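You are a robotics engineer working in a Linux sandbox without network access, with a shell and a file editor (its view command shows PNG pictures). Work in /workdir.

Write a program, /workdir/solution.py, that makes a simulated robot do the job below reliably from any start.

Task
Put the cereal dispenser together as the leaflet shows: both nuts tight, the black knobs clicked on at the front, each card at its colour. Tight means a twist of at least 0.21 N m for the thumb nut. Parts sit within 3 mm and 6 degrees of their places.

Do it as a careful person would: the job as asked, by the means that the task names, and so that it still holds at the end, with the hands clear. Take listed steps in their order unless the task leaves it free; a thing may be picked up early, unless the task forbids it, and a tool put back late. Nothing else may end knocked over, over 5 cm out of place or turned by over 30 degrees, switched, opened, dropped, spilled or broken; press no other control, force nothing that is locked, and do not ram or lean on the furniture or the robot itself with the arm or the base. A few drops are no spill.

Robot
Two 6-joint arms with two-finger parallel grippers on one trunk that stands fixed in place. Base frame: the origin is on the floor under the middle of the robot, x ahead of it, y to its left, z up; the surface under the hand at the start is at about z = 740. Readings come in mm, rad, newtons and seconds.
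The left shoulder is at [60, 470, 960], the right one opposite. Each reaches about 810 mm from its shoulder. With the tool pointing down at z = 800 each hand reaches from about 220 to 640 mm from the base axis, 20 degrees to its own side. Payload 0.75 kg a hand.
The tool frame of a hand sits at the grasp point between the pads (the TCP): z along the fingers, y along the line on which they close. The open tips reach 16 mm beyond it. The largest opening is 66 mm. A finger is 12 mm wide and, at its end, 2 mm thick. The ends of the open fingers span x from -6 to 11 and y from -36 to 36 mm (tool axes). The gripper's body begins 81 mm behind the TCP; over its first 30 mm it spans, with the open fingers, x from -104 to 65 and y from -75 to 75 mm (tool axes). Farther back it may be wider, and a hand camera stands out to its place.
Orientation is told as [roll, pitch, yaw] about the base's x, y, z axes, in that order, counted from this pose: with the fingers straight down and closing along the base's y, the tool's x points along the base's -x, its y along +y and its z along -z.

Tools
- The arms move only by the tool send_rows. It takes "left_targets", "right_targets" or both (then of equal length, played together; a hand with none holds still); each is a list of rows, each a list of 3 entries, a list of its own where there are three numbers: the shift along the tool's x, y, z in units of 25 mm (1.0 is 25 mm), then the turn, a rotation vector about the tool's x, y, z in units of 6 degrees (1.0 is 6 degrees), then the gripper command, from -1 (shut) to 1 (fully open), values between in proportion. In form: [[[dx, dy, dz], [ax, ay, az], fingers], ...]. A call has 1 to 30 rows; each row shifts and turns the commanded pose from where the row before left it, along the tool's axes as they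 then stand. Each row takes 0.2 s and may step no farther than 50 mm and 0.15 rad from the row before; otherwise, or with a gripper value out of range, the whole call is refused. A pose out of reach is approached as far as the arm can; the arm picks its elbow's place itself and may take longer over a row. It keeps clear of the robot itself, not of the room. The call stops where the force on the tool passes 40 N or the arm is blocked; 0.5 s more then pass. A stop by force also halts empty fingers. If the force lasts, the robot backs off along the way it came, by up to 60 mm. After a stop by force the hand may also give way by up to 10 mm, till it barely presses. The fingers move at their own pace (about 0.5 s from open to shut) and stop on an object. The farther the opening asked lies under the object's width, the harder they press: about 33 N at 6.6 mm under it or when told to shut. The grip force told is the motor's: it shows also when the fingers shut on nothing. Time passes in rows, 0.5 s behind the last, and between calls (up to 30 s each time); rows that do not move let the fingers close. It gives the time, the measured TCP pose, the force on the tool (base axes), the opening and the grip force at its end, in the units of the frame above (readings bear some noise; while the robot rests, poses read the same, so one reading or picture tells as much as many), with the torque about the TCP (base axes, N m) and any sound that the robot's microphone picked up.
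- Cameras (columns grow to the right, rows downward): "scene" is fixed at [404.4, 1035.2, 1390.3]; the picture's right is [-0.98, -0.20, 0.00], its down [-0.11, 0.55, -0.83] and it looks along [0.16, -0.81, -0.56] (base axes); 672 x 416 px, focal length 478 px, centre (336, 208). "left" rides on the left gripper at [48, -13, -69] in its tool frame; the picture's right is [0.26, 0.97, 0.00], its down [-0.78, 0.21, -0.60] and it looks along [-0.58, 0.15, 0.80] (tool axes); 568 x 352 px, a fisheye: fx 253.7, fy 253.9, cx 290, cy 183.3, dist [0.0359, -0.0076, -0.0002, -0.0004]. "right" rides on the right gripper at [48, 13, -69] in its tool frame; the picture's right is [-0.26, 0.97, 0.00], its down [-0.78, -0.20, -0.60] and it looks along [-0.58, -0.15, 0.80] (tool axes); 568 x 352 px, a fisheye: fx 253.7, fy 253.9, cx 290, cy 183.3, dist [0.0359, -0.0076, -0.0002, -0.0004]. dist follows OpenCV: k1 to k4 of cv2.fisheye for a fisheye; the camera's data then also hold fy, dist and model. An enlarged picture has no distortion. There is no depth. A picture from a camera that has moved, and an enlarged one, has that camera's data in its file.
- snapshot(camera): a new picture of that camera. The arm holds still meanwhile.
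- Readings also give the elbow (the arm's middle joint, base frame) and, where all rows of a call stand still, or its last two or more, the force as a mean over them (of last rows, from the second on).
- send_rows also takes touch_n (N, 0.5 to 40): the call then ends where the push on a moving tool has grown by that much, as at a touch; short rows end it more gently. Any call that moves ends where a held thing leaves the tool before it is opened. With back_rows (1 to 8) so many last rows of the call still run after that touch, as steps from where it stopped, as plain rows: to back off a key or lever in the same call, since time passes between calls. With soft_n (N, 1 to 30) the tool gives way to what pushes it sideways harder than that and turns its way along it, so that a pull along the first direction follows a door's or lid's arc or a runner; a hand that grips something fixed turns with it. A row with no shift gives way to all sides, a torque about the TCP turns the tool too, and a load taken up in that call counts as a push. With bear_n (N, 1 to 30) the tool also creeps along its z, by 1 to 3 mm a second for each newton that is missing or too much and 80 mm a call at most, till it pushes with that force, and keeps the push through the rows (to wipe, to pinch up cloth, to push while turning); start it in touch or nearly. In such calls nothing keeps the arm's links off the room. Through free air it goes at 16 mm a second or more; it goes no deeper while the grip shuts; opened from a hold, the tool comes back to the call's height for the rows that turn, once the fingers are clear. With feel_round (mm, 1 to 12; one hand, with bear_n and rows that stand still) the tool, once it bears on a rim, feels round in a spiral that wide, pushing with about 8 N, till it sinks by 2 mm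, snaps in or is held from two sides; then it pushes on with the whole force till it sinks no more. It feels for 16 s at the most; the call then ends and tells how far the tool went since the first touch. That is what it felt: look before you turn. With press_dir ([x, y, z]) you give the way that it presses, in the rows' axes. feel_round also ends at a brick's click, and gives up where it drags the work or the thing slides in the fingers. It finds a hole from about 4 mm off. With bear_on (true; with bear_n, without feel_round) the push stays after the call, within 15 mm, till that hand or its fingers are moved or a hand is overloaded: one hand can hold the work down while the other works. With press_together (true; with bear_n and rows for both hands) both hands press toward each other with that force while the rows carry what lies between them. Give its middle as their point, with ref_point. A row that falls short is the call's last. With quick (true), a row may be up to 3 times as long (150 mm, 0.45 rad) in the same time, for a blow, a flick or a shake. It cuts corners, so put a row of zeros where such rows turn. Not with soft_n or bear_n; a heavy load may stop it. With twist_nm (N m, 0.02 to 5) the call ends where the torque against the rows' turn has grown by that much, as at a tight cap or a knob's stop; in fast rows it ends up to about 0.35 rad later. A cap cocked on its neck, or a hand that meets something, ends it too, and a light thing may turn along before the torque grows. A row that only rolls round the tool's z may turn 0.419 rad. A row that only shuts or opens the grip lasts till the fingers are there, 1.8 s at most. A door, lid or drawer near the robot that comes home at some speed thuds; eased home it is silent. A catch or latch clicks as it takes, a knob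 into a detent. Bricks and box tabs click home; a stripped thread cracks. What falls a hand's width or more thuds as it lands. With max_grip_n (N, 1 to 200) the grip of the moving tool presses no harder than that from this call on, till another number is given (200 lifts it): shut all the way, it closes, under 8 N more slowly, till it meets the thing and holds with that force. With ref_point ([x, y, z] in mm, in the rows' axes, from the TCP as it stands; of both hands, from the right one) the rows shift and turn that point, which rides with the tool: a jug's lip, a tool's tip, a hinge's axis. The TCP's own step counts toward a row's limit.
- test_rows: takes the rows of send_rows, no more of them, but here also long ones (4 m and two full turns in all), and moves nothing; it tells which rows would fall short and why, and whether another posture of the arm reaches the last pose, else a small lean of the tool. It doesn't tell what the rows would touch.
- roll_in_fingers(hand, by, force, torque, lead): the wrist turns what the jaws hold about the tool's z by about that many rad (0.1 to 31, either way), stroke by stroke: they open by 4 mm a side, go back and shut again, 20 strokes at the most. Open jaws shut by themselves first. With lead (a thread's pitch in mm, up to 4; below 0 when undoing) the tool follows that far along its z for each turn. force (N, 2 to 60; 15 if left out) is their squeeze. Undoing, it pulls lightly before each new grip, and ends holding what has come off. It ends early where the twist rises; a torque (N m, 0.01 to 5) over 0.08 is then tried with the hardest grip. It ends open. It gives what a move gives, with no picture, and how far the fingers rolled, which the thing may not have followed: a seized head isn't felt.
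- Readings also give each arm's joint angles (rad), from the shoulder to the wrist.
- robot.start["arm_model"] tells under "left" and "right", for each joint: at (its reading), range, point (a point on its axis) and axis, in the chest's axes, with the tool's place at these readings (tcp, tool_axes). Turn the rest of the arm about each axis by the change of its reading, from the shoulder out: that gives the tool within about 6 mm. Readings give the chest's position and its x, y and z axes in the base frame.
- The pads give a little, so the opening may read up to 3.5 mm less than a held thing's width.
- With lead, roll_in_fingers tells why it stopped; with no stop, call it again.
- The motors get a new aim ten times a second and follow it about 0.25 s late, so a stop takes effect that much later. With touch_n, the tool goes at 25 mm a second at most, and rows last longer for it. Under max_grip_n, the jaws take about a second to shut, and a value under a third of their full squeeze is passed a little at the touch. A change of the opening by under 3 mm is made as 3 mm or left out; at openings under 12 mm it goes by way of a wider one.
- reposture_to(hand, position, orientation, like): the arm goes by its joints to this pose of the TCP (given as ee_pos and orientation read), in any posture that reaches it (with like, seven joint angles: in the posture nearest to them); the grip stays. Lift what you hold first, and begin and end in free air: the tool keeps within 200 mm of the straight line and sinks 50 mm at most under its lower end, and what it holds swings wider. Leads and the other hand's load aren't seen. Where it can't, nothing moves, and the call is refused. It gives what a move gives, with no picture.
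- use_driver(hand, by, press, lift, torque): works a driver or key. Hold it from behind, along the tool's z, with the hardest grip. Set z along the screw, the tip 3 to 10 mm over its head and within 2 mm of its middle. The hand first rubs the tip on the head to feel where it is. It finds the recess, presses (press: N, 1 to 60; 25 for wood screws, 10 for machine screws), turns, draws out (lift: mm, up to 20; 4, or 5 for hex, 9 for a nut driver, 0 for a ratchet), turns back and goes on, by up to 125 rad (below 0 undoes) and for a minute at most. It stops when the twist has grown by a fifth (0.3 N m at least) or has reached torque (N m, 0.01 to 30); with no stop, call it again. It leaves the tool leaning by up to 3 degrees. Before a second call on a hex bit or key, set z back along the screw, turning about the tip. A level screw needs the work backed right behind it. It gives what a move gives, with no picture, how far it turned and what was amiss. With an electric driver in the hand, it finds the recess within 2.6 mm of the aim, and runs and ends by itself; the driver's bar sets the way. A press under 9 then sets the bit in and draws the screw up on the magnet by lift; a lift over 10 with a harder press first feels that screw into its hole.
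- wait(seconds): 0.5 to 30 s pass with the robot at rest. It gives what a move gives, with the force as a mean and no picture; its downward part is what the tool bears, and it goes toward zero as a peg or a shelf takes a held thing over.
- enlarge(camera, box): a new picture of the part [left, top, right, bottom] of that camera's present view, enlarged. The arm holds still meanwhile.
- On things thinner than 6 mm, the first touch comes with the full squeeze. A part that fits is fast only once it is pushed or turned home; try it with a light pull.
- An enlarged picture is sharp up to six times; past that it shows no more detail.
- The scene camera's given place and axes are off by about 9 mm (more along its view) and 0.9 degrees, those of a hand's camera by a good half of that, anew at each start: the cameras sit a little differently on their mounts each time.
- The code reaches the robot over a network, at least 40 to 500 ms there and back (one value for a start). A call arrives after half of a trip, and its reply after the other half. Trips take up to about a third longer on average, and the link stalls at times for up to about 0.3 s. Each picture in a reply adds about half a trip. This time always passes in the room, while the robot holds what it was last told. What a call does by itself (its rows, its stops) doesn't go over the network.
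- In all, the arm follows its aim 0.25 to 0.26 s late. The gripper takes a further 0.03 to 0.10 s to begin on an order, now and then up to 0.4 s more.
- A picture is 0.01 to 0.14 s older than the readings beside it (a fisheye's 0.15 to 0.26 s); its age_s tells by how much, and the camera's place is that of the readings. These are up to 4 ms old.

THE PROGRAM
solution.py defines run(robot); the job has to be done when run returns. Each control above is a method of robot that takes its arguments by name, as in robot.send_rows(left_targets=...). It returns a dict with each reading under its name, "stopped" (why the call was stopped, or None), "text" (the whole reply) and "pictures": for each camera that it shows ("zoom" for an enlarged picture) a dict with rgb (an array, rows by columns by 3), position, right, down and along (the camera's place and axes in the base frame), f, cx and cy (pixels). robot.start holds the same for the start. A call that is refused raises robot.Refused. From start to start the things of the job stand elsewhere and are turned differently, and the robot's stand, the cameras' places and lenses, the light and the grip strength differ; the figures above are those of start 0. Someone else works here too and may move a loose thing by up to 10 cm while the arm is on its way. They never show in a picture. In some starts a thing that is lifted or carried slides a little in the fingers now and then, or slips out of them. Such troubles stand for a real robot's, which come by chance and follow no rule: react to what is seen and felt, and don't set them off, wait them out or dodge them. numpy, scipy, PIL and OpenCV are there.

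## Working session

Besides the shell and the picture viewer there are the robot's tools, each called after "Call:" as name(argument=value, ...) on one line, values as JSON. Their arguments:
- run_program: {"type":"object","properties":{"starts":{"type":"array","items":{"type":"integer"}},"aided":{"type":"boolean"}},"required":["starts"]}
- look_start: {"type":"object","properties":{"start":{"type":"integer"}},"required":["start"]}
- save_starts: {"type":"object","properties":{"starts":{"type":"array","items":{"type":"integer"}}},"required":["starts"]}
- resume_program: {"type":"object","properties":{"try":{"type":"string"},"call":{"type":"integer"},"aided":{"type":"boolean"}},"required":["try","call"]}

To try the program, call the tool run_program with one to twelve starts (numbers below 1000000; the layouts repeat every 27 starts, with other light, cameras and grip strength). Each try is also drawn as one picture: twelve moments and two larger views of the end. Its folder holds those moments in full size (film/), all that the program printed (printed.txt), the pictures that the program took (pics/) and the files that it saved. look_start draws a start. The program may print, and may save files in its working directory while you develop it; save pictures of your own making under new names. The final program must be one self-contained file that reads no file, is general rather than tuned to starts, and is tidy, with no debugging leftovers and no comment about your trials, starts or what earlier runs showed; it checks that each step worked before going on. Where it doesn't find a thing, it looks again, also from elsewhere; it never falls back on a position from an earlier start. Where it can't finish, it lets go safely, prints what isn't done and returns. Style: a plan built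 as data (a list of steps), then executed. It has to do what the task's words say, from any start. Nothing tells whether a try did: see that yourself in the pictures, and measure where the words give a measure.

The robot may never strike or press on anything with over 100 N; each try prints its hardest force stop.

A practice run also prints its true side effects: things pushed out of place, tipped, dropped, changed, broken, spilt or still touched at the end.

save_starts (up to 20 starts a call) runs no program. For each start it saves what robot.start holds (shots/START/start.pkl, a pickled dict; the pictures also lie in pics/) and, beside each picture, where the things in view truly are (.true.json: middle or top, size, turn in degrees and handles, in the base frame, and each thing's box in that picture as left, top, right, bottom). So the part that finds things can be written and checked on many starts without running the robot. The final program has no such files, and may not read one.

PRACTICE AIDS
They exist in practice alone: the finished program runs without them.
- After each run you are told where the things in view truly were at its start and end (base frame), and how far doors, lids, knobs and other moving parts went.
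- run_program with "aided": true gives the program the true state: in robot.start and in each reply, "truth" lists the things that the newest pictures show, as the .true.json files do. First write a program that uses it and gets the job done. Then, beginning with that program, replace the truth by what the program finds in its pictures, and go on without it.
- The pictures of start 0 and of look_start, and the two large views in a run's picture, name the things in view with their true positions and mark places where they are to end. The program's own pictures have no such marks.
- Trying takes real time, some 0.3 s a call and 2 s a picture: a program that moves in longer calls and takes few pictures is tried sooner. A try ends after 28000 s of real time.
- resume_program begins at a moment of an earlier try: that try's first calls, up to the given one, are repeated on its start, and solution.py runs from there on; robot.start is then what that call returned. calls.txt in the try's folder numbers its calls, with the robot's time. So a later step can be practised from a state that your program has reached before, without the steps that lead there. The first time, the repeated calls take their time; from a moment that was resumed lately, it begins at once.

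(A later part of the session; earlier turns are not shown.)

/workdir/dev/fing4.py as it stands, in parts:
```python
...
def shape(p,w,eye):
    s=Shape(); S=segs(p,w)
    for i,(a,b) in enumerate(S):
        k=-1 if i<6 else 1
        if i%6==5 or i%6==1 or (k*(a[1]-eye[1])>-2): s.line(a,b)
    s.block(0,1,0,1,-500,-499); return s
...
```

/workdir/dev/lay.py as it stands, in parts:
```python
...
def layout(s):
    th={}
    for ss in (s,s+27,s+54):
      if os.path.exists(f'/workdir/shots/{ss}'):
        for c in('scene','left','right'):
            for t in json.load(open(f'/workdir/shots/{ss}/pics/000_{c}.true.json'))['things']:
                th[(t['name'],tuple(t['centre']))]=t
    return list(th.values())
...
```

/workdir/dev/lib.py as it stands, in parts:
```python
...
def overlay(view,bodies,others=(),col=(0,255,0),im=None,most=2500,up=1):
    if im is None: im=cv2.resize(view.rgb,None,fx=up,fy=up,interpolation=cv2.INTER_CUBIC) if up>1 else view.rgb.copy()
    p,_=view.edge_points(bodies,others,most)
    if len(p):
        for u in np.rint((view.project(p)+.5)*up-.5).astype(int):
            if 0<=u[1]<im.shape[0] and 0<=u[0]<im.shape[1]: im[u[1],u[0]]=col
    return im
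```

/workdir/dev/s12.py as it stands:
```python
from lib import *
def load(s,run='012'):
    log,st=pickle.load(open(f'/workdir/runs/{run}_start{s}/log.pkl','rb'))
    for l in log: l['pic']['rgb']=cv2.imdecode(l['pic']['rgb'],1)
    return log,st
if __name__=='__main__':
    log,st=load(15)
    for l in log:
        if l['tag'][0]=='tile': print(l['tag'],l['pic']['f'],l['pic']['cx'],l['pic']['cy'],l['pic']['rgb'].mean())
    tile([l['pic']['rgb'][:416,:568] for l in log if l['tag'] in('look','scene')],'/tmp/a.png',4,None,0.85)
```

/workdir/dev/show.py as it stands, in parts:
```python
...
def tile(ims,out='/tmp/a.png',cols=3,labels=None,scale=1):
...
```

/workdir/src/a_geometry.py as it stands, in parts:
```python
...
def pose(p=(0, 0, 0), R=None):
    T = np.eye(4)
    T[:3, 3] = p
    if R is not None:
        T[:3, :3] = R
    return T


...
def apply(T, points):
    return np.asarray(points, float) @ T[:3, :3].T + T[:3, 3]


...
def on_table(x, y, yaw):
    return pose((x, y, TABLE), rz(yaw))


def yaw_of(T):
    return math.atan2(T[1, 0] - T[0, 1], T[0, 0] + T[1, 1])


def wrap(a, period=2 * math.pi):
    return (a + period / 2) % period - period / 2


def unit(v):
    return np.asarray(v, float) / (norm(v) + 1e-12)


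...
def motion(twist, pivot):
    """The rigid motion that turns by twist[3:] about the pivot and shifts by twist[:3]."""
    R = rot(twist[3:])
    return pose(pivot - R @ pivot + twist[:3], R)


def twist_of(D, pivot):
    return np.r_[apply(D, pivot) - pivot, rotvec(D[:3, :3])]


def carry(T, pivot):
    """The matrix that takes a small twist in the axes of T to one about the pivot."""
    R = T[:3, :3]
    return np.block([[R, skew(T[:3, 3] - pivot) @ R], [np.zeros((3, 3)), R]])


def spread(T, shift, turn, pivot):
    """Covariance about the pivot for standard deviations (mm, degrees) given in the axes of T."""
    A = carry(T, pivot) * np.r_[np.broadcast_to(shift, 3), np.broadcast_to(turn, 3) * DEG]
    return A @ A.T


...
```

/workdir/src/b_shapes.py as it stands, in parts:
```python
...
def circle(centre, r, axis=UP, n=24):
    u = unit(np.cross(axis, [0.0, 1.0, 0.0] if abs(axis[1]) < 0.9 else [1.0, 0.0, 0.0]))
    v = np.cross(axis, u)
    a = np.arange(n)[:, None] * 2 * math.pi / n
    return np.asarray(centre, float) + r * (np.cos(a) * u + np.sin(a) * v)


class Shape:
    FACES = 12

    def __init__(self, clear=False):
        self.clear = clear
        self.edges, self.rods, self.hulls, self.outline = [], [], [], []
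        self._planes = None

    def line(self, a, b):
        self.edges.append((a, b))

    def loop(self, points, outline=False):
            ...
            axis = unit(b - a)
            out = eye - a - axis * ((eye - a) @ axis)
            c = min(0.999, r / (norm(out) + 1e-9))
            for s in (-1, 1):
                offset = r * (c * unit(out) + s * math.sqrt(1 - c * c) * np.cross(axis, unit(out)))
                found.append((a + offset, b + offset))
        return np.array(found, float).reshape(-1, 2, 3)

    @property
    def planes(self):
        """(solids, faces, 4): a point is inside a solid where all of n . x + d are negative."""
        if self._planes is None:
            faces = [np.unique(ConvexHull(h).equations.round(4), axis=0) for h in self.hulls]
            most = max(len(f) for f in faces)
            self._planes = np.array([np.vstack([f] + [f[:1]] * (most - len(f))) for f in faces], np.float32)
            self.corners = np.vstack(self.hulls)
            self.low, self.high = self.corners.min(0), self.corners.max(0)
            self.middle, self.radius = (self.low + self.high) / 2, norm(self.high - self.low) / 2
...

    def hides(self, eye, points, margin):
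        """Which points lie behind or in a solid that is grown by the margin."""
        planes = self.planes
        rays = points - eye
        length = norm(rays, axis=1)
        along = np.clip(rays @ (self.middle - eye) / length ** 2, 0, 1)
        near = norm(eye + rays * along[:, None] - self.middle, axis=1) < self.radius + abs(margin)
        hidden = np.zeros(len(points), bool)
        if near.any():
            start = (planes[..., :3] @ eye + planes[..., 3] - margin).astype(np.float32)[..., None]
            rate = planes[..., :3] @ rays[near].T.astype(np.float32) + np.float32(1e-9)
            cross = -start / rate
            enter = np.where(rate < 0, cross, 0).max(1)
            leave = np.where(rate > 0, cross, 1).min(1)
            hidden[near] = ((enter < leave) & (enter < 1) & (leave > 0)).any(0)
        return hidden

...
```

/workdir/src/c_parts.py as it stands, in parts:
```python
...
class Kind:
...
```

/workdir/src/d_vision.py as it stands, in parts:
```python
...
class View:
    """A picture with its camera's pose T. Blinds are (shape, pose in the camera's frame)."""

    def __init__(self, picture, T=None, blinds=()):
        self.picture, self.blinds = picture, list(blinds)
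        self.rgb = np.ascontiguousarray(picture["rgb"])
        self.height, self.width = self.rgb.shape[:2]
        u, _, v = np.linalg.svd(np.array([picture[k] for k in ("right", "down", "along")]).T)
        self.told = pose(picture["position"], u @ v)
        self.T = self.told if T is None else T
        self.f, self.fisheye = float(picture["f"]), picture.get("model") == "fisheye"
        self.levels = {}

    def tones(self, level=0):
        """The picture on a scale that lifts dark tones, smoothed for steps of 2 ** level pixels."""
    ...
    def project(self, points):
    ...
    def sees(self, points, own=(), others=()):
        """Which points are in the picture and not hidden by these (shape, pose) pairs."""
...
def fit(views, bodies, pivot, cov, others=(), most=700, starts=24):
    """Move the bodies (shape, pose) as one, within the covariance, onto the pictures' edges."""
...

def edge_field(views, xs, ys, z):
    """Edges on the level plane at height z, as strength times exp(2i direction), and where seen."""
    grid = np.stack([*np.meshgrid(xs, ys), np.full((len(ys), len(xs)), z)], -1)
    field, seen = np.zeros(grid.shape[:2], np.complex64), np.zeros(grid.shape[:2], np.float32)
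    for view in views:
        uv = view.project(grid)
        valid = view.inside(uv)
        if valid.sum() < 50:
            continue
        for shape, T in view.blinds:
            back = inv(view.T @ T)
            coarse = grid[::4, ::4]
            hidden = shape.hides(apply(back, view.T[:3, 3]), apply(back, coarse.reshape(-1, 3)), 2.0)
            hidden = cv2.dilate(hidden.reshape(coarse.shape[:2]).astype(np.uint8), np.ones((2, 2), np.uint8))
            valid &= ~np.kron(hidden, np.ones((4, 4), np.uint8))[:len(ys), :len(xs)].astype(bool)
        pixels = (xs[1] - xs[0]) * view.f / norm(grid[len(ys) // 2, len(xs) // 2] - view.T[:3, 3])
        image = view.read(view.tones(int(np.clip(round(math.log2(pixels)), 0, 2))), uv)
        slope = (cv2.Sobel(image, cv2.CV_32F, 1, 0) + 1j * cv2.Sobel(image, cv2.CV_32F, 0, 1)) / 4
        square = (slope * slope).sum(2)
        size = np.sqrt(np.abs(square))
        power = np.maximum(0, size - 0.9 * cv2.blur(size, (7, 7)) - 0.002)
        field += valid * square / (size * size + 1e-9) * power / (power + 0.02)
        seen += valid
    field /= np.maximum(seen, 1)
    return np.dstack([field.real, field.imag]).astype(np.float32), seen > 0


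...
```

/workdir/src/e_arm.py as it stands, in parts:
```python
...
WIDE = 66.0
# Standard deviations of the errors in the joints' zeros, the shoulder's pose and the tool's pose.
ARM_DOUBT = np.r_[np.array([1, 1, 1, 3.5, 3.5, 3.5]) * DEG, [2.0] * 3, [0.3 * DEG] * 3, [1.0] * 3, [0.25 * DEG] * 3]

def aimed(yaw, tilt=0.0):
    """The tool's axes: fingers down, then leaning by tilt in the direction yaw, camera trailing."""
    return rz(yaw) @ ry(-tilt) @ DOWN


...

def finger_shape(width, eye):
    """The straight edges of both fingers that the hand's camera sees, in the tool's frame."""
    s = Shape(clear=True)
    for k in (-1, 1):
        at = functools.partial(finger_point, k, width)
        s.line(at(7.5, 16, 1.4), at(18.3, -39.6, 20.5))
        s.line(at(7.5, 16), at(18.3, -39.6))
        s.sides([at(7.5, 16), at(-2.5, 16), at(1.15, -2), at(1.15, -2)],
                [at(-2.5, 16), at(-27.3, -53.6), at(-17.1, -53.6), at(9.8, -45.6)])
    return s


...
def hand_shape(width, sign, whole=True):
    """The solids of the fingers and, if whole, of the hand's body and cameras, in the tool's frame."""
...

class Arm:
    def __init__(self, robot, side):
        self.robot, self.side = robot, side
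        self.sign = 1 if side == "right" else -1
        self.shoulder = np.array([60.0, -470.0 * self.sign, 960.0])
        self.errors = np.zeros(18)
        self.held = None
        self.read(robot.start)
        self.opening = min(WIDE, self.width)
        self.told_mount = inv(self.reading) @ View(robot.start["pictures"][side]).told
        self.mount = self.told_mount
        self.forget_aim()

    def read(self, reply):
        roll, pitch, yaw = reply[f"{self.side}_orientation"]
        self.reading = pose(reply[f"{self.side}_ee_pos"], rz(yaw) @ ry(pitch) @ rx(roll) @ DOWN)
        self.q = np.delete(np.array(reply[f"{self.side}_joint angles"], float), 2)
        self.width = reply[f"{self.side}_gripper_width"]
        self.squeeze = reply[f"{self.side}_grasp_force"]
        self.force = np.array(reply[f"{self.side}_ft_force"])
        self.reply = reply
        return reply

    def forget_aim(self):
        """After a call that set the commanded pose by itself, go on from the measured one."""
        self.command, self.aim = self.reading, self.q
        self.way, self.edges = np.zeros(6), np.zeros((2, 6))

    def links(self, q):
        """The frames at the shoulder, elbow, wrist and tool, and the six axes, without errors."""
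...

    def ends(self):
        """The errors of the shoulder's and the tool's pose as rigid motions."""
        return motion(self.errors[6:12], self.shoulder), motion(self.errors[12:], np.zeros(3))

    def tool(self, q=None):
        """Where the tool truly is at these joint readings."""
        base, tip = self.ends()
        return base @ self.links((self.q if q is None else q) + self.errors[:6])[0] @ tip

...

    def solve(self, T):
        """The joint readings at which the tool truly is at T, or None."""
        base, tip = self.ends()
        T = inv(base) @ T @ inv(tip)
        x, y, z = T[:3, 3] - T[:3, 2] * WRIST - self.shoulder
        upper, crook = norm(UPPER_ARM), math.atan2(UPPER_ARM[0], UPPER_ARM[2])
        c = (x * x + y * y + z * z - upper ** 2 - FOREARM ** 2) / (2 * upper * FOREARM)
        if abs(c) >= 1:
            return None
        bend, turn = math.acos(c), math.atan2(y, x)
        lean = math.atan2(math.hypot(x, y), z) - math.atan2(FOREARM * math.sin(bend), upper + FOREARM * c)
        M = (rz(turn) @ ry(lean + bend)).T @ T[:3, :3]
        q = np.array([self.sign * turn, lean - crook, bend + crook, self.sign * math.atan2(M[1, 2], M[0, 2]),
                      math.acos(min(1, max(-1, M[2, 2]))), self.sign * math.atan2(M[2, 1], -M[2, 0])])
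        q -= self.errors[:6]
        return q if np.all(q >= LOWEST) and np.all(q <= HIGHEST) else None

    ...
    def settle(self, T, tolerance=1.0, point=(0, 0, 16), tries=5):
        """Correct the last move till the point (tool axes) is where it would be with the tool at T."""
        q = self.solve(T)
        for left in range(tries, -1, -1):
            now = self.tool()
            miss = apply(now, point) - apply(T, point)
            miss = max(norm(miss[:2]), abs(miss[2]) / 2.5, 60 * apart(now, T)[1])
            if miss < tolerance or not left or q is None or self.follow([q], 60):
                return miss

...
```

View /tmp/a.png

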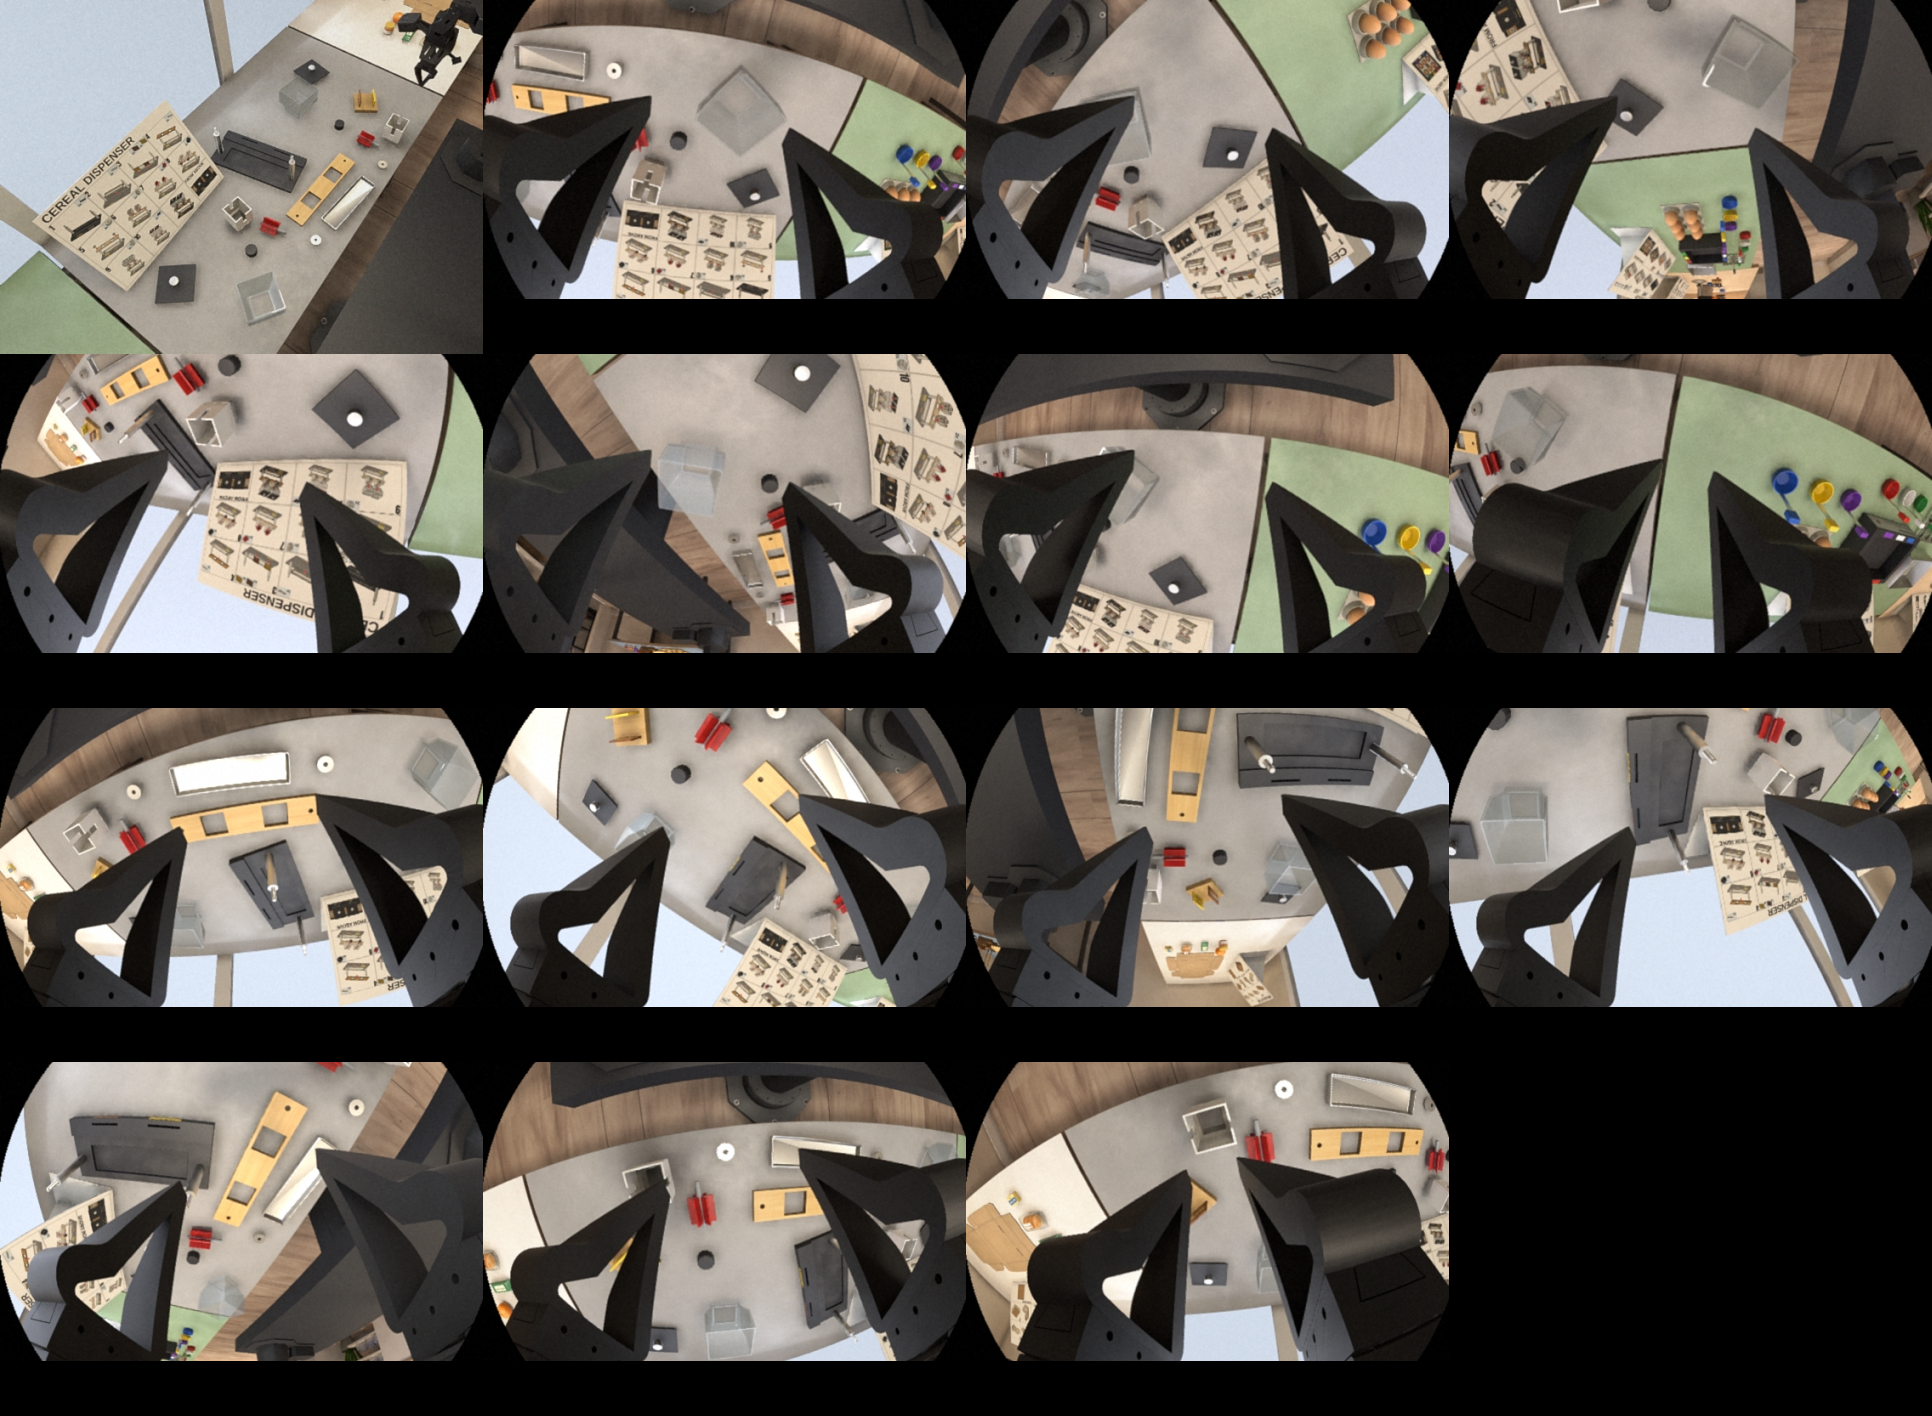

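```bash
cd /workdir; python - <<'EOF'
import re
p='src/e_arm.py'; s=open(p).read()
a=s.index('# Standard deviations of the errors'); b=s.index('def aimed')
s=s[:a]+'''# Standard deviations of an arm's errors: the joints' zeros, the shoulder's pose, the tool's pose, and
# what the joints stray beyond that from one posture to the next.
STRAY = np.array([0.7, 1.0, 1.0, 2.0, 2.0, 2.0]) * 1e-3
ARM_DOUBT = np.r_[np.array([1, 1, 1, 3.5, 3.5, 3.5]) * DEG, [2.0] * 3, [0.3 * DEG] * 3,
                  [1.0] * 3, [0.25 * DEG] * 3, STRAY]


'''+s[b:]
s=s.replace('''def finger_shape(width, eye):''','''def finger_shape(width):''')
a=s.index('class Arm:'); b=s.index('    def read(self, reply):')
s=s[:a]+'''def link_shapes():
    column, upper, fore = Shape(), Shape(), Shape()
    column.block(-75, 75, -75, 75, -130, 45)
    upper.block(-35, 35, -55, 55, 0, 330)
    upper.block(-35, 95, -55, 55, 265, 335)
    fore.block(-32, 32, -50, 50, -30, 200)
    fore.block(-30, 30, -42, 42, 200, 325)
    return column, upper, fore


LINKS = link_shapes()


class Frame:
    """A pose that is given in its parent's frame, and that pictures correct."""
    size = 6

    def __init__(self):
        self.parent, self.local = None, np.eye(4)

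    @property
    def T(self):
        return self.local if self.parent is None else self.parent.T @ self.local

    def slopes(self, pivot):
        return carry(self.T, pivot)

    def nudge(self, by):
        self.local = self.local @ motion(by, np.zeros(3))


class Arm(Frame):
    size = len(ARM_DOUBT)

    def __init__(self, robot, side):
        super().__init__()
        self.robot, self.side = robot, side
        self.sign = 1 if side == "right" else -1
        self.shoulder = np.array([60.0, -470.0 * self.sign, 960.0])
        self.errors = np.zeros(self.size)
        self.nudge(0.0)
        self.camera, self.held = Frame(), None
        self.read(robot.start)
        self.opening, self.looked_from = min(WIDE, self.width), self.q
        self.forget_aim()

    @property
    def T(self):
        return self.tool(self.q)

    def nudge(self, by):
        self.errors = self.errors + by
        self.zeros = self.errors[:6] + self.errors[18:]
        self.base, self.tip = motion(self.errors[6:12], self.shoulder), motion(self.errors[12:18], np.zeros(3))

'''+s[b:]
a=s.index('    def ends(self):'); b=s.index('    def solve(self, T):')
s=s[:a]+'''    def tool(self, q):
        """Where the tool truly is at these joint readings."""
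        return self.base @ self.links(q + self.zeros)[0] @ self.tip

    def bodies(self, q, width):
        """The solids of the hand and the links, as (shape, pose)."""
        q = q + self.zeros
        T, points, _ = self.links(q)
        turn = rz(self.sign * q[0])
        poses = pose(points[0], turn), pose(points[0], turn @ ry(q[1])), pose(points[2], turn @ ry(q[1] + q[2]))
        return [(hand_shape(round(width), self.sign), T), *zip(LINKS, poses)]

    def slopes(self, pivot):
        """How the tool moves about the pivot with each of the errors; the first six are the joints."""
        T, points, axes = self.links(self.q + self.zeros)
        joints = np.vstack([np.cross(axes, pivot - np.array(points)).T, np.array(axes).T])
        return np.hstack([joints, carry(pose(self.shoulder), pivot), carry(T, pivot), joints])

'''+s[b:]
s=s.replace('''        base, tip = self.ends()
        T = inv(base) @ T @ inv(tip)''','''        T = inv(self.base) @ T @ inv(self.tip)''').replace("q -= self.errors[:6]","q -= self.zeros").replace("now = self.tool()","now = self.T")
open(p,'w').write(s)
p='src/d_vision.py'; s=open(p).read()
s=s.replace('''    """A picture with its camera's pose T. Blinds are (shape, pose in the camera's frame)."""

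    def __init__(self, picture, T=None, blinds=()):
        self.picture, self.blinds = picture, list(blinds)''','''    """A picture with its camera's pose T. Blinds are (shape, pose in the camera's frame)."""

    def __init__(self, picture, camera=None, q=None):
        self.picture, self.camera, self.q, self.blinds = picture, camera, q, []''').replace("self.T = self.told if T is None else T","self.T = self.told if camera is None else camera.T")
a=s.index('def edge_field')
s=s[:a]+'''class Floor:
    """The edges that some views show on level planes over a window (x0, x1, y0, y1) of the table."""

    def __init__(self, views, window, cell=2.0, others=()):
        self.views, self.cell, self.others, self.fields = views, cell, others, {}
        self.xs, self.ys = np.arange(window[0], window[1], cell), np.arange(window[2], window[3], cell)

    def field(self, z):
        """Edge strength times the cosine and sine of twice the direction, z over the table."""
        if z in self.fields:
            return self.fields[z]
        size = len(self.xs), len(self.ys)
        xs, ys = (v[0] + self.cell * (1.5 + 4 * np.arange(-(-len(v) // 4))) for v in (self.xs, self.ys))
        grid = np.stack([*np.meshgrid(xs, ys), np.full((len(ys), len(xs)), TABLE + z)], -1)
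        total, weights = np.zeros((size[1], size[0], 2), np.float32), np.full(size[::-1], 0.25, np.float32)

        def fine(coarse):
            return cv2.resize(coarse.astype(np.float32), None, fx=4, fy=4)[:size[1], :size[0]]

        for view in self.views:
            seen = view.sees(grid.reshape(-1, 3), others=self.others).reshape(grid.shape[:2])
            seen = cv2.erode(seen.astype(np.uint8), np.ones((3, 3), np.uint8))
            if seen.sum() < 4:
                continue
            rays = grid - view.T[:3, 3]
            pixels = self.cell * view.f * np.abs(rays[..., 2]) ** 0.5 / norm(rays, axis=2) ** 1.5
            level = int(np.clip(round(math.log2(np.median(pixels[seen > 0]))), 0, 2))
            image = view.read(view.tones(level), fine(view.project(grid)))
            gx, gy = cv2.Sobel(image, cv2.CV_32F, 1, 0, scale=0.25), cv2.Sobel(image, cv2.CV_32F, 0, 1, scale=0.25)
            a, b = (cv2.transform(m, np.ones((1, 3), np.float32)) for m in (gx * gx - gy * gy, 2 * gx * gy))
            square = cv2.magnitude(a, b) + 1e-9
            power = np.maximum(0, np.sqrt(square) - 0.9 * cv2.blur(np.sqrt(square), (7, 7)) - 0.002)
            weight = fine(seen * np.minimum(1, pixels) ** 2)
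            total += cv2.merge([a, b]) * (weight * power / (power + 0.02) / square)[..., None]
            weights += weight
        self.fields[z] = cv2.split(cv2.GaussianBlur(total / weights[..., None], (0, 0), 0.9))
        return self.fields[z]

    def search(self, kind, count):
        """The likeliest upright poses of such a thing on the table, best first, with their scores."""
        ends = np.array(kind.shape.outline, float)
        reach = norm(ends[..., :2], axis=2).max()
        pad = int(reach / self.cell) + 2
        length = norm(ends[:, 1] - ends[:, 0], axis=1)
        marks = (np.arange(72) + 0.5) * length.sum() / 72
        edge = np.searchsorted(np.cumsum(length), marks)
        way = (ends[edge, 1] - ends[edge, 0]) / length[edge, None]
        points = ends[edge, 1] - way * (np.cumsum(length)[edge] - marks)[:, None]
        heights = 3 * (points[:, 2] / 3).round()
        fields = {z: [np.pad(part, pad) for part in self.field(z)] for z in np.unique(heights)}
        rows, columns = len(self.ys), len(self.xs)
        best, best_yaw = np.full((rows, columns), -1e9, np.float32), np.zeros((rows, columns), np.float32)
        turns = max(1, math.ceil(kind.period * reach / (2.6 * self.cell)))
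        for yaw in np.arange(turns) * kind.period / turns:
            total = np.zeros((rows, columns), np.float32)
            cells = np.rint(points @ rz(yaw).T / self.cell).astype(int) + pad
            phase = 2 * (np.arctan2(way[:, 1], way[:, 0]) + yaw) + math.pi
            for (i, j, _), z, a in zip(cells, heights, phase):
                for part, factor in zip(fields[z], (math.cos(a), math.sin(a))):
                    cv2.scaleAdd(part[j:j + rows, i:i + columns], factor, total, total)
            best_yaw[total > best] = yaw
            best = np.maximum(best, total)
        found = []
        for _ in range(count):
            j, i = np.unravel_index(np.argmax(best), best.shape)
            found.append((float(best[j, i]) / len(points), on_table(self.xs[i], self.ys[j], float(best_yaw[j, i]))))
            cv2.circle(best, (int(i), int(j)), int(max(16, 0.4 * reach) / self.cell), -1e9, -1)
        return found
'''
open(p,'w').write(s)
EOF
cat > src/f_world.py <<'EOF'
# ------------------------------------------------------------------------------------------------
# What the program believes: one Kalman filter over the arms' errors, the cameras and the things.
# ------------------------------------------------------------------------------------------------

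ON_TABLE = np.array([1.0, 1.0, 0.0]), np.array([0.0, 0.0, 1.0])     # how a resting thing can shift and turn


class Thing(Frame):
    def __init__(self, kind):
        super().__init__()
        self.kind, self.seat = kind, None

    @property
    def body(self):
        return self.kind.shape, self.T

    @property
    def middle(self):
        return apply(self.T, self.kind.shape.middle)


def doubts(shift, turn):
    return np.r_[np.broadcast_to(shift, 3), np.broadcast_to(turn, 3) * DEG]


class World:
    def __init__(self, robot):
        self.robot = robot
        self.frames, self.P = [], np.zeros((0, 0))
        self.things = []
        self.arms = self.left, self.right = Arm(robot, "left"), Arm(robot, "right")
        self.scene = Frame()
        self.put(self.scene, None, View(robot.start["pictures"]["scene"]).told, (9, 9, 14), 0.9)
        for arm in self.arms:
            self.admit(arm, ARM_DOUBT)
            told = inv(arm.reading) @ View(robot.start["pictures"][arm.side]).told
            self.put(arm.camera, arm, arm.T @ told, 5.0, 0.45)

    def block(self, frame):
        first = sum(f.size for f in self.frames[:self.frames.index(frame)])
        return slice(first, first + frame.size)

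    def admit(self, frame, sigmas):
        """Give the frame these standard deviations, unrelated to all else."""
        if frame not in self.frames:
            self.frames.append(frame)
            self.P = np.pad(self.P, (0, frame.size))
        at = self.block(frame)
        self.P[at], self.P[:, at] = 0, 0
        self.P[at, at] = np.diag(np.square(sigmas))

    def put(self, frame, parent, T, shift, turn):
        """Believe the frame to be at T and to ride with the parent, within mm and degrees in its own axes."""
        frame.parent, frame.local = parent, T if parent is None else inv(parent.T) @ T
        self.admit(frame, doubts(shift, turn))

    def rest(self, thing, T, shift, turn):
        """Believe the thing to stand on the table at T."""
        self.put(thing, None, on_table(T[0, 3], T[1, 3], yaw_of(T)), shift * ON_TABLE[0] + [0, 0, 0.2],
                 turn * ON_TABLE[1] + [0.05, 0.05, 0])
        if thing not in self.things:
            self.things.append(thing)
        return thing

    def loosen(self, frame, shift, turn):
        at = self.block(frame)
        self.P[at, at] += np.diag(doubts(shift, turn) ** 2)

    def stray(self, arm):
        """The more an arm has moved since the last picture, the less is known of how it strays."""
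        moved = np.abs(arm.q - arm.looked_from).max()
        if moved > 0.002:
            kept = 0.85 * math.exp(-moved / 0.5)
            at = slice(self.block(arm).stop - 6, self.block(arm).stop)
            self.P[at] *= kept
            self.P[:, at] *= kept
            self.P[at, at] += np.diag((1 - kept ** 2) * STRAY ** 2)
            arm.nudge(np.r_[np.zeros(18), (kept - 1) * arm.errors[18:]])
            arm.looked_from = arm.q

    def slopes(self, frame, pivot):
        H = np.zeros((6, len(self.P)))
        while frame is not None:
            H[:, self.block(frame)] = frame.slopes(pivot)
            frame = frame.parent
        return H

    def doubt(self, frame, other, pivot):
        """The covariance of the frame's pose as seen from the other, and its slopes."""
        H = self.slopes(frame, pivot) - self.slopes(other, pivot)
        return H @ self.P @ H.T, H

    def learn(self, H, found, floor):
        """Take in a fit, trusting it no more than to the floor's standard deviations."""
        S = H @ self.P @ H.T + np.diag(floor ** 2)
        gain = self.P @ H.T @ np.linalg.inv(np.eye(6) + found.info @ S)
        change = gain @ found.twist
        self.P -= gain @ found.info @ H @ self.P
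        self.P = (self.P + self.P.T) / 2
        for frame in self.frames:
            frame.nudge(change[self.block(frame)])

    def of(self, kind):
        return [thing for thing in self.things if thing.kind is kind]

    def bodies(self, but=()):
        return [thing.body for thing in self.things if thing not in but]

    def view(self, picture, arm=None):
        """A view of the picture that was just taken by this arm's camera, or by the scene camera."""
        for each in self.arms:
            self.stray(each)
        view = View(picture, arm.camera if arm else self.scene, arm and arm.q)
        for each in self.arms:
            own = [(hand_shape(round(each.width), each.sign, False), each.T)]
            view.blinds += [(s, inv(view.T) @ T) for s, T in (own if each is arm else each.bodies(each.q, each.width))]
        return view

    def recall(self, view):
        """Bring a view's pose up to date, also if its arm has moved on since."""
        arm = view.camera.parent
        if arm is None:
            view.T = view.camera.T
        else:
            view.T = arm.tool(view.q) @ view.camera.local
        return view

    def sight(self, view, things, least=0.3, floor=0.15, **effort):
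        """Fit the things, which move as one, to the view, and learn from it if their edges match."""
        arm = view.camera.parent
        if arm is not None:
            now, arm.q = arm.q, view.q
            self.stray(arm)
        pivot = np.mean([thing.middle for thing in things], 0)
        cov, H = self.doubt(things[0], view.camera, pivot)
        floors = floor * np.r_[[1.0] * 3, [1 / things[0].kind.shape.radius] * 3]
        found = fit([self.recall(view)], [thing.body for thing in things], pivot, 1.5 * cov + np.diag(4 * floors ** 2),
                    self.bodies(things), **effort)
        if found.match >= least and found.count >= 20:
            self.learn(H, found, floors)
        if arm is not None:
            arm.q = now
        return found
EOF
python - <<'EOF'
p='/workdir/src/b_shapes.py'; s=open(p).read()
a=s.index('    @property\n    def planes'); b=s.index('    def hides')
s=s[:a]+'''    @functools.cached_property
    def planes(self):
        """(solids, faces, 4): a point is inside a solid where all of n . x + d are negative."""
        faces = [np.unique(ConvexHull(h).equations.round(4), axis=0) for h in self.hulls]
        most = max(len(f) for f in faces)
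        return np.array([np.vstack([f] + [f[:1]] * (most - len(f))) for f in faces], np.float32)

    @functools.cached_property
    def bounds(self):
        corners = np.vstack(self.hulls or self.edges)
        return corners.min(0), corners.max(0)

    @functools.cached_property
    def middle(self):
        return sum(self.bounds) / 2

    @functools.cached_property
    def radius(self):
        return norm(self.bounds[1] - self.middle)

'''+s[b:]
s=s.replace("    FACES = 12\n\n","").replace("        self._planes = None\n","")
open(p,'w').write(s)
EOF
cd dev; cat > t1.py <<'EOF'
from s12 import *
from lay import layout
NAMES={'stand':'cereal stand','pan':'crumb pan','bridge':'bridge board','chute':'cereal chute','wheel':'paddle wheel','hopper':'cereal hopper','lid':'hopper lid','nut':'thumb nut','knob':'wheel knob','rack':'name card'}
def truth(s,kind,T):
    c=[t for t in layout(s%27) if t['name']==NAMES.get(kind.name)]
    if not c: return np.array([99,99,99])
    if kind.name=='rack': c=[dict(centre=np.mean([t['centre'] for t in c],0),yaw=c[0]['yaw'])]
    t=min(c,key=lambda t:norm(T[:2,3]-t['centre'][:2]))
    return np.r_[T[:2,3]-t['centre'][:2],wrap(yaw_of(T)-t['yaw']*DEG,kind.period)/DEG if kind.period else 0]
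def setup(s):
    log,st=load(s)
    class R: start=st
    w=World(R)
    def at(l):
        for a in w.arms: a.q=l['q'][a.side]; a.width=l['width'][a.side]
    tiles=[l for l in log if l['tag'][0]=='tile']; sc=[l for l in log if l['tag']=='scene'][0]
    p0=tiles[0]['pic']; z=p0['f']/sc['pic']['f']
    im=cv2.resize(sc['pic']['rgb'],None,fx=8/3,fy=8/3,interpolation=cv2.INTER_CUBIC); cx,cy=336*8/3,208*8/3
    for l in tiles:
        p=l['pic']; cv2.warpAffine(p['rgb'],np.array([[1,0,cx-p['cx']],[0,1,cy-p['cy']]],float),im.shape[1::-1],im,cv2.INTER_LINEAR,cv2.BORDER_TRANSPARENT)
    at(sc); scene=w.view(dict(p0,rgb=im,cx=cx,cy=cy))
    looks={'left':[],'right':[]}; fing=[]
    for l in log:
        if l['side']:
            at(l); a=getattr(w,l['side']); v=w.view(l['pic'],a); v.width_=a.width
            (looks[l['side']] if l['tag']=='look' else fing).append(v)
    return w,scene,looks,fing
if __name__=='__main__':
  ims=[]
  for s in map(int,sys.argv[1:]):
    w,scene,looks,fing=setup(s); t0=time.time()
    fl=Floor([scene],(200,800,-660,560),3.0); out=[]; bodies=[]
    for kind in(STAND,BRIDGE,PAN,LID):
        o=[]
        for sc,T in fl.search(kind,3):
            pv=T[:3,3]; r=fit([scene],[(kind.shape,T)],pv,spread(T,(3,3,0),(0.9,.9,3),pv)+spread(scene.T,(0,0,18),0,pv))
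            o.append(f"{sc:.2f}/{r.match:.2f}/{r.count}{'*' if norm(truth(s,kind,T)*[1,1,5])<70 else ' '}")
            if r.match>.45: bodies.append((kind.shape,r.move@T))
        out.append(kind.name+' '+' '.join(o))
    print(s,' | '.join(out),round(time.time()-t0,1))
    ims.append(overlay(scene,bodies,most=6000))
  tile(ims,'/tmp/a.png',2,None,.5)
EOF
python t1.py 0 1 4 5 10 14 15 22 26 29
```

```text
0 stand 0.26/0.27/572* 0.22/0.20/558  0.22/0.11/577  | bridge 0.39/0.69/444* 0.26/0.35/397  0.22/0.21/354  | pan 0.39/0.43/272  0.38/0.49/240  0.35/0.42/315  | lid 0.50/0.65/359* 0.30/0.61/188* 0.25/0.22/316  1.0
1 stand 0.22/0.74/285* 0.20/0.11/509  0.20/0.12/570  | bridge 0.21/0.25/418  0.20/0.23/376  0.19/0.15/408  | pan 0.31/0.26/268  0.31/0.26/294  0.28/0.26/290  | lid 0.45/0.80/248* 0.24/0.25/252  0.23/0.41/290  1.0
4 stand 0.20/0.26/322  0.18/0.15/512  0.17/0.17/435  | bridge 0.20/0.76/166* 0.20/0.17/396  0.19/0.19/490  | pan 0.37/0.62/163* 0.28/0.40/187* 0.27/0.38/126  | lid 0.40/0.58/159* 0.39/0.72/215* 0.26/0.33/160  0.9
5 stand 0.38/0.75/522* 0.26/0.26/512  0.21/0.22/566  | bridge 0.41/0.86/389* 0.28/0.35/385  0.24/0.44/398* | pan 0.44/0.62/240* 0.38/0.45/231  0.37/0.39/237  | lid 0.47/0.81/191* 0.25/0.54/197  0.24/0.38/172  0.9
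10 stand 0.37/0.77/512* 0.31/0.27/526  0.24/0.26/563  | bridge 0.46/0.83/512* 0.28/0.31/522  0.28/0.40/477  | pan 0.52/0.53/377* 0.43/0.39/369* 0.42/0.62/323  | lid 0.48/0.78/303* 0.48/0.80/218* 0.33/0.46/213  1.0
14 stand 0.43/0.65/563* 0.26/0.28/553  0.25/0.33/572  | bridge 0.44/0.88/528* 0.26/0.47/527* 0.25/0.47/544* | pan 0.40/0.58/359  0.39/0.67/355* 0.39/0.59/358  | lid 0.51/0.72/225* 0.50/0.80/234* 0.34/0.49/225  1.1
15 stand 0.33/0.75/523* 0.26/0.26/536  0.21/0.27/566  | bridge 0.41/0.87/516* 0.28/0.36/482  0.26/0.26/525  | pan 0.42/0.58/316* 0.38/0.51/308  0.36/0.50/298  | lid 0.45/0.67/180* 0.43/0.77/293* 0.29/0.52/331  1.0
22 stand 0.19/0.23/415  0.17/0.13/539  0.17/0.10/561  | bridge 0.23/0.36/516  0.21/0.23/452  0.19/0.31/538  | pan 0.33/0.37/261* 0.33/0.38/315  0.30/0.39/250* | lid 0.48/0.64/338* 0.27/0.49/291  0.22/0.29/358  1.0
26 stand 0.41/0.76/522* 0.24/0.28/522  0.23/0.41/522* | bridge 0.43/0.87/525* 0.29/0.43/508  0.25/0.46/525* | pan 0.41/0.60/340  0.39/0.62/358  0.36/0.54/337  | lid 0.53/0.77/238* 0.51/0.74/230* 0.31/0.54/263  1.0
29 stand 0.18/0.16/553  0.17/0.18/506  0.16/0.18/554  | bridge 0.21/0.28/288  0.20/0.21/497  0.20/0.21/316  | pan 0.28/0.42/301  0.27/0.34/273  0.26/0.24/178  | lid 0.49/0.80/246* 0.43/0.60/164* 0.28/0.45/167  1.0
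```

```bash
cd /workdir/dev; cat > t2.py <<'EOF'
from t1 import *
def fingers(w,v):
    arm=v.camera.parent; f=Thing(Kind('fingers',finger_shape(v.width_),0,1)); v.blinds=[]
    arm.q=v.q; f.parent=arm; w.put(f,arm,arm.T,0,0); keep=w.things; w.things=[]
    r=w.sight(v,[f],0.5,0.1,starts=64); w.things=keep
    return r
if __name__=='__main__':
  for s in map(int,sys.argv[1:]):
    w,scene,looks,fing=setup(s); t0=time.time(); out=[]
    for v in fing:
        m0=v.camera.local; r=fingers(w,v); out.append(f'{r.match:.2f} {twist_of(inv(m0)@v.camera.local,np.zeros(3))[:3].round(1)}')
    print(s,*out,round(time.time()-t0,1))
    for side in looks:
        v=w.recall(looks[side][0]); t0=time.time()
        fl=Floor([v],(220,720,-400,400),4.0); out=[]
        for kind in(BRIDGE,STAND):
            o=[]
            for sc,T in fl.search(kind,4):
                pv=T[:3,3]; ray=unit(pv-v.T[:3,3])
                cov=spread(T,(9,5,1),(4,4,2.5),pv); cov[:3,:3]+=np.outer(ray,ray)*18**2
                r=fit([v],[(kind.shape,T)],pv,cov,starts=40)
                o.append(f"{sc:.2f}/{r.match:.2f}/{r.count}{'*' if norm(truth(s,kind,T)*[1,1,3])<90 else ' '}")
            out.append(kind.name+' '+' '.join(o))
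        print('   ',side[0],' | '.join(out),round(time.time()-t0,1))
EOF
python t2.py 0 1 4 5 10 14 15 22 26 29
```

```text
0 0.87 [1.8 0.2 8.5] 0.82 [ 0.2  0.1 -0.2] 0.87 [-5.4 -0.3  8. ] 0.86 [-0.4  0.2 -0.2] 0.4
    l bridge 0.28/0.77/235* 0.22/0.42/287* 0.21/0.43/354  0.19/0.47/190  | stand 0.21/0.59/372* 0.20/0.35/490  0.18/0.36/478  0.18/0.14/378* 0.5
    r bridge 0.22/0.61/333  0.22/0.61/434  0.20/0.27/270* 0.18/0.37/369  | stand 0.22/0.33/366  0.20/0.42/457  0.16/0.32/556  0.16/0.28/369  0.5
1 0.89 [ 2.9 -1.2 -2.7] 0.84 [-0.1 -0.  -0.3] 0.85 [-0.5 -0.6 14.6] 0.83 [-0.3  0.1 -0.2] 0.4
    l bridge 0.30/0.82/244* 0.21/0.47/233  0.20/0.49/296  0.19/0.44/238* | stand 0.21/0.32/458  0.16/0.28/484  0.16/0.26/425  0.15/0.51/308  0.5
    r bridge 0.31/0.84/291* 0.22/0.50/284* 0.21/0.47/316* 0.20/0.45/362  | stand 0.23/0.64/341* 0.20/0.30/457  0.19/0.42/425  0.16/0.35/469  0.6
4 0.88 [-1.5  5.1  0.6] 0.87 [ 0.   0.2 -0.2] 0.87 [-0.9  2.3 14.8] 0.85 [-0.2  0.3 -0.1] 0.4
    l bridge 0.38/0.74/277* 0.28/0.38/313* 0.23/0.30/411* 0.21/0.24/231  | stand 0.23/0.22/405  0.20/0.33/488  0.18/0.17/420  0.18/0.33/389  0.5
    r bridge 0.38/0.73/342* 0.27/0.50/391* 0.26/0.39/363* 0.26/0.38/207  | stand 0.23/0.53/340* 0.19/0.37/439  0.19/0.28/548  0.18/0.22/494  0.6
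5 0.86 [-0.3 -3.7  0.5] 0.89 [ 0.4  0.2 -0.1] 0.89 [ 3.6 -2.1 -2. ] 0.85 [-0.2 -0.  -0.2] 0.4
    l bridge 0.39/0.79/316* 0.23/0.41/338* 0.23/0.20/431  0.21/0.41/293* | stand 0.20/0.19/462  0.17/0.36/469  0.16/0.15/500  0.14/0.29/473  0.6
    r bridge 0.38/0.82/348* 0.25/0.43/346* 0.25/0.38/218  0.22/0.43/327* | stand 0.18/0.58/232* 0.18/0.36/493  0.17/0.23/503  0.17/0.21/476  0.6
10 0.86 [ 1.9 -1.7  7.8] 0.86 [ 0.  -0.1 -0.2] 0.83 [ 2.   5.2 -2.8] 0.86 [-0.3  0.2 -0.2] 0.4
    l bridge 0.28/0.82/245* 0.25/0.41/285* 0.24/0.34/334  0.22/0.43/254* | stand 0.19/0.33/490  0.17/0.23/362  0.17/0.19/344  0.14/0.19/443  0.6
    r bridge 0.31/0.77/293* 0.28/0.46/331* 0.27/0.47/332* 0.24/0.48/355  | stand 0.26/0.56/445* 0.23/0.34/488  0.23/0.32/514  0.18/0.27/411* 0.6
14 0.89 [ -0.2   3.  -15.8] 0.86 [ 0.2  0.4 -0.3] 0.89 [-0.4 -0.3  4.8] 0.89 [-0.2  0.1 -0.1] 0.4
    l bridge 0.25/0.34/319  0.22/0.34/342  0.20/0.20/333  0.20/0.35/333  | stand 0.23/0.31/487  0.21/0.34/423  0.19/0.54/247  0.18/0.27/377  0.5
    r bridge 0.23/0.37/337  0.22/0.43/396  0.22/0.38/332  0.21/0.78/190* | stand 0.26/0.61/347* 0.21/0.41/456  0.21/0.25/410  0.19/0.26/427  0.5
15 0.88 [ 5.5  3.4 -3.2] 0.84 [ 0.3  0.2 -0.3] 0.88 [-2.7  7.3 -4.8] 0.81 [-0.3  0.2 -0.3] 0.4
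    l bridge 0.25/0.76/175* 0.22/0.53/368* 0.21/0.46/344* 0.20/0.32/306  | stand 0.20/0.35/347  0.16/0.30/531  0.16/0.11/261  0.15/0.30/547  0.5
    r bridge 0.34/0.73/311* 0.24/0.45/310* 0.24/0.47/299* 0.22/0.39/208  | stand 0.33/0.61/385* 0.23/0.37/555  0.21/0.28/451* 0.18/0.28/347* 0.6
22 0.86 [ 0.7  0.7 -3. ] 0.86 [ 0.1  0.1 -0.2] 0.84 [-2.1  1.5  9.8] 0.85 [-0.1  0.  -0.2] 0.4
    l bridge 0.27/0.78/242* 0.24/0.42/321* 0.22/0.46/237  0.21/0.44/230  | stand 0.23/0.28/563  0.21/0.29/476  0.19/0.22/477  0.15/0.20/438  0.6
    r bridge 0.28/0.70/305* 0.23/0.43/300* 0.21/0.24/270  0.20/0.30/382  | stand 0.24/0.56/340* 0.20/0.31/484  0.18/0.32/465  0.18/0.29/412* 0.5
26 0.86 [-2.4  1.1  2.4] 0.83 [ 0.   0.1 -0.2] 0.86 [ 1.5  1.5 -1.9] 0.85 [-0.1  0.2 -0.2] 0.4
    l bridge 0.22/0.41/319  0.19/0.28/213  0.19/0.26/272  0.19/0.33/298  | stand 0.20/0.18/444  0.19/0.19/482  0.17/0.21/334  0.17/0.17/449  0.5
    r bridge 0.22/0.49/333  0.20/0.43/194  0.20/0.30/191  0.19/0.33/307  | stand 0.21/0.35/353  0.18/0.30/557  0.18/0.32/478  0.17/0.27/366  0.5
29 0.87 [-2.2  2.3  0.8] 0.87 [ 0.1  0.2 -0.2] 0.86 [1.5 0.1 5.1] 0.85 [-0.3  0.  -0.2] 0.4
    l bridge 0.38/0.86/276* 0.25/0.31/410* 0.25/0.42/300* 0.21/0.33/362  | stand 0.22/0.30/380  0.21/0.26/444  0.18/0.45/387* 0.16/0.23/540  0.6
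    r bridge 0.38/0.84/355* 0.27/0.48/365* 0.25/0.51/361* 0.19/0.47/352  | stand 0.26/0.62/399* 0.24/0.29/524  0.21/0.21/541  0.18/0.34/432  0.6
```

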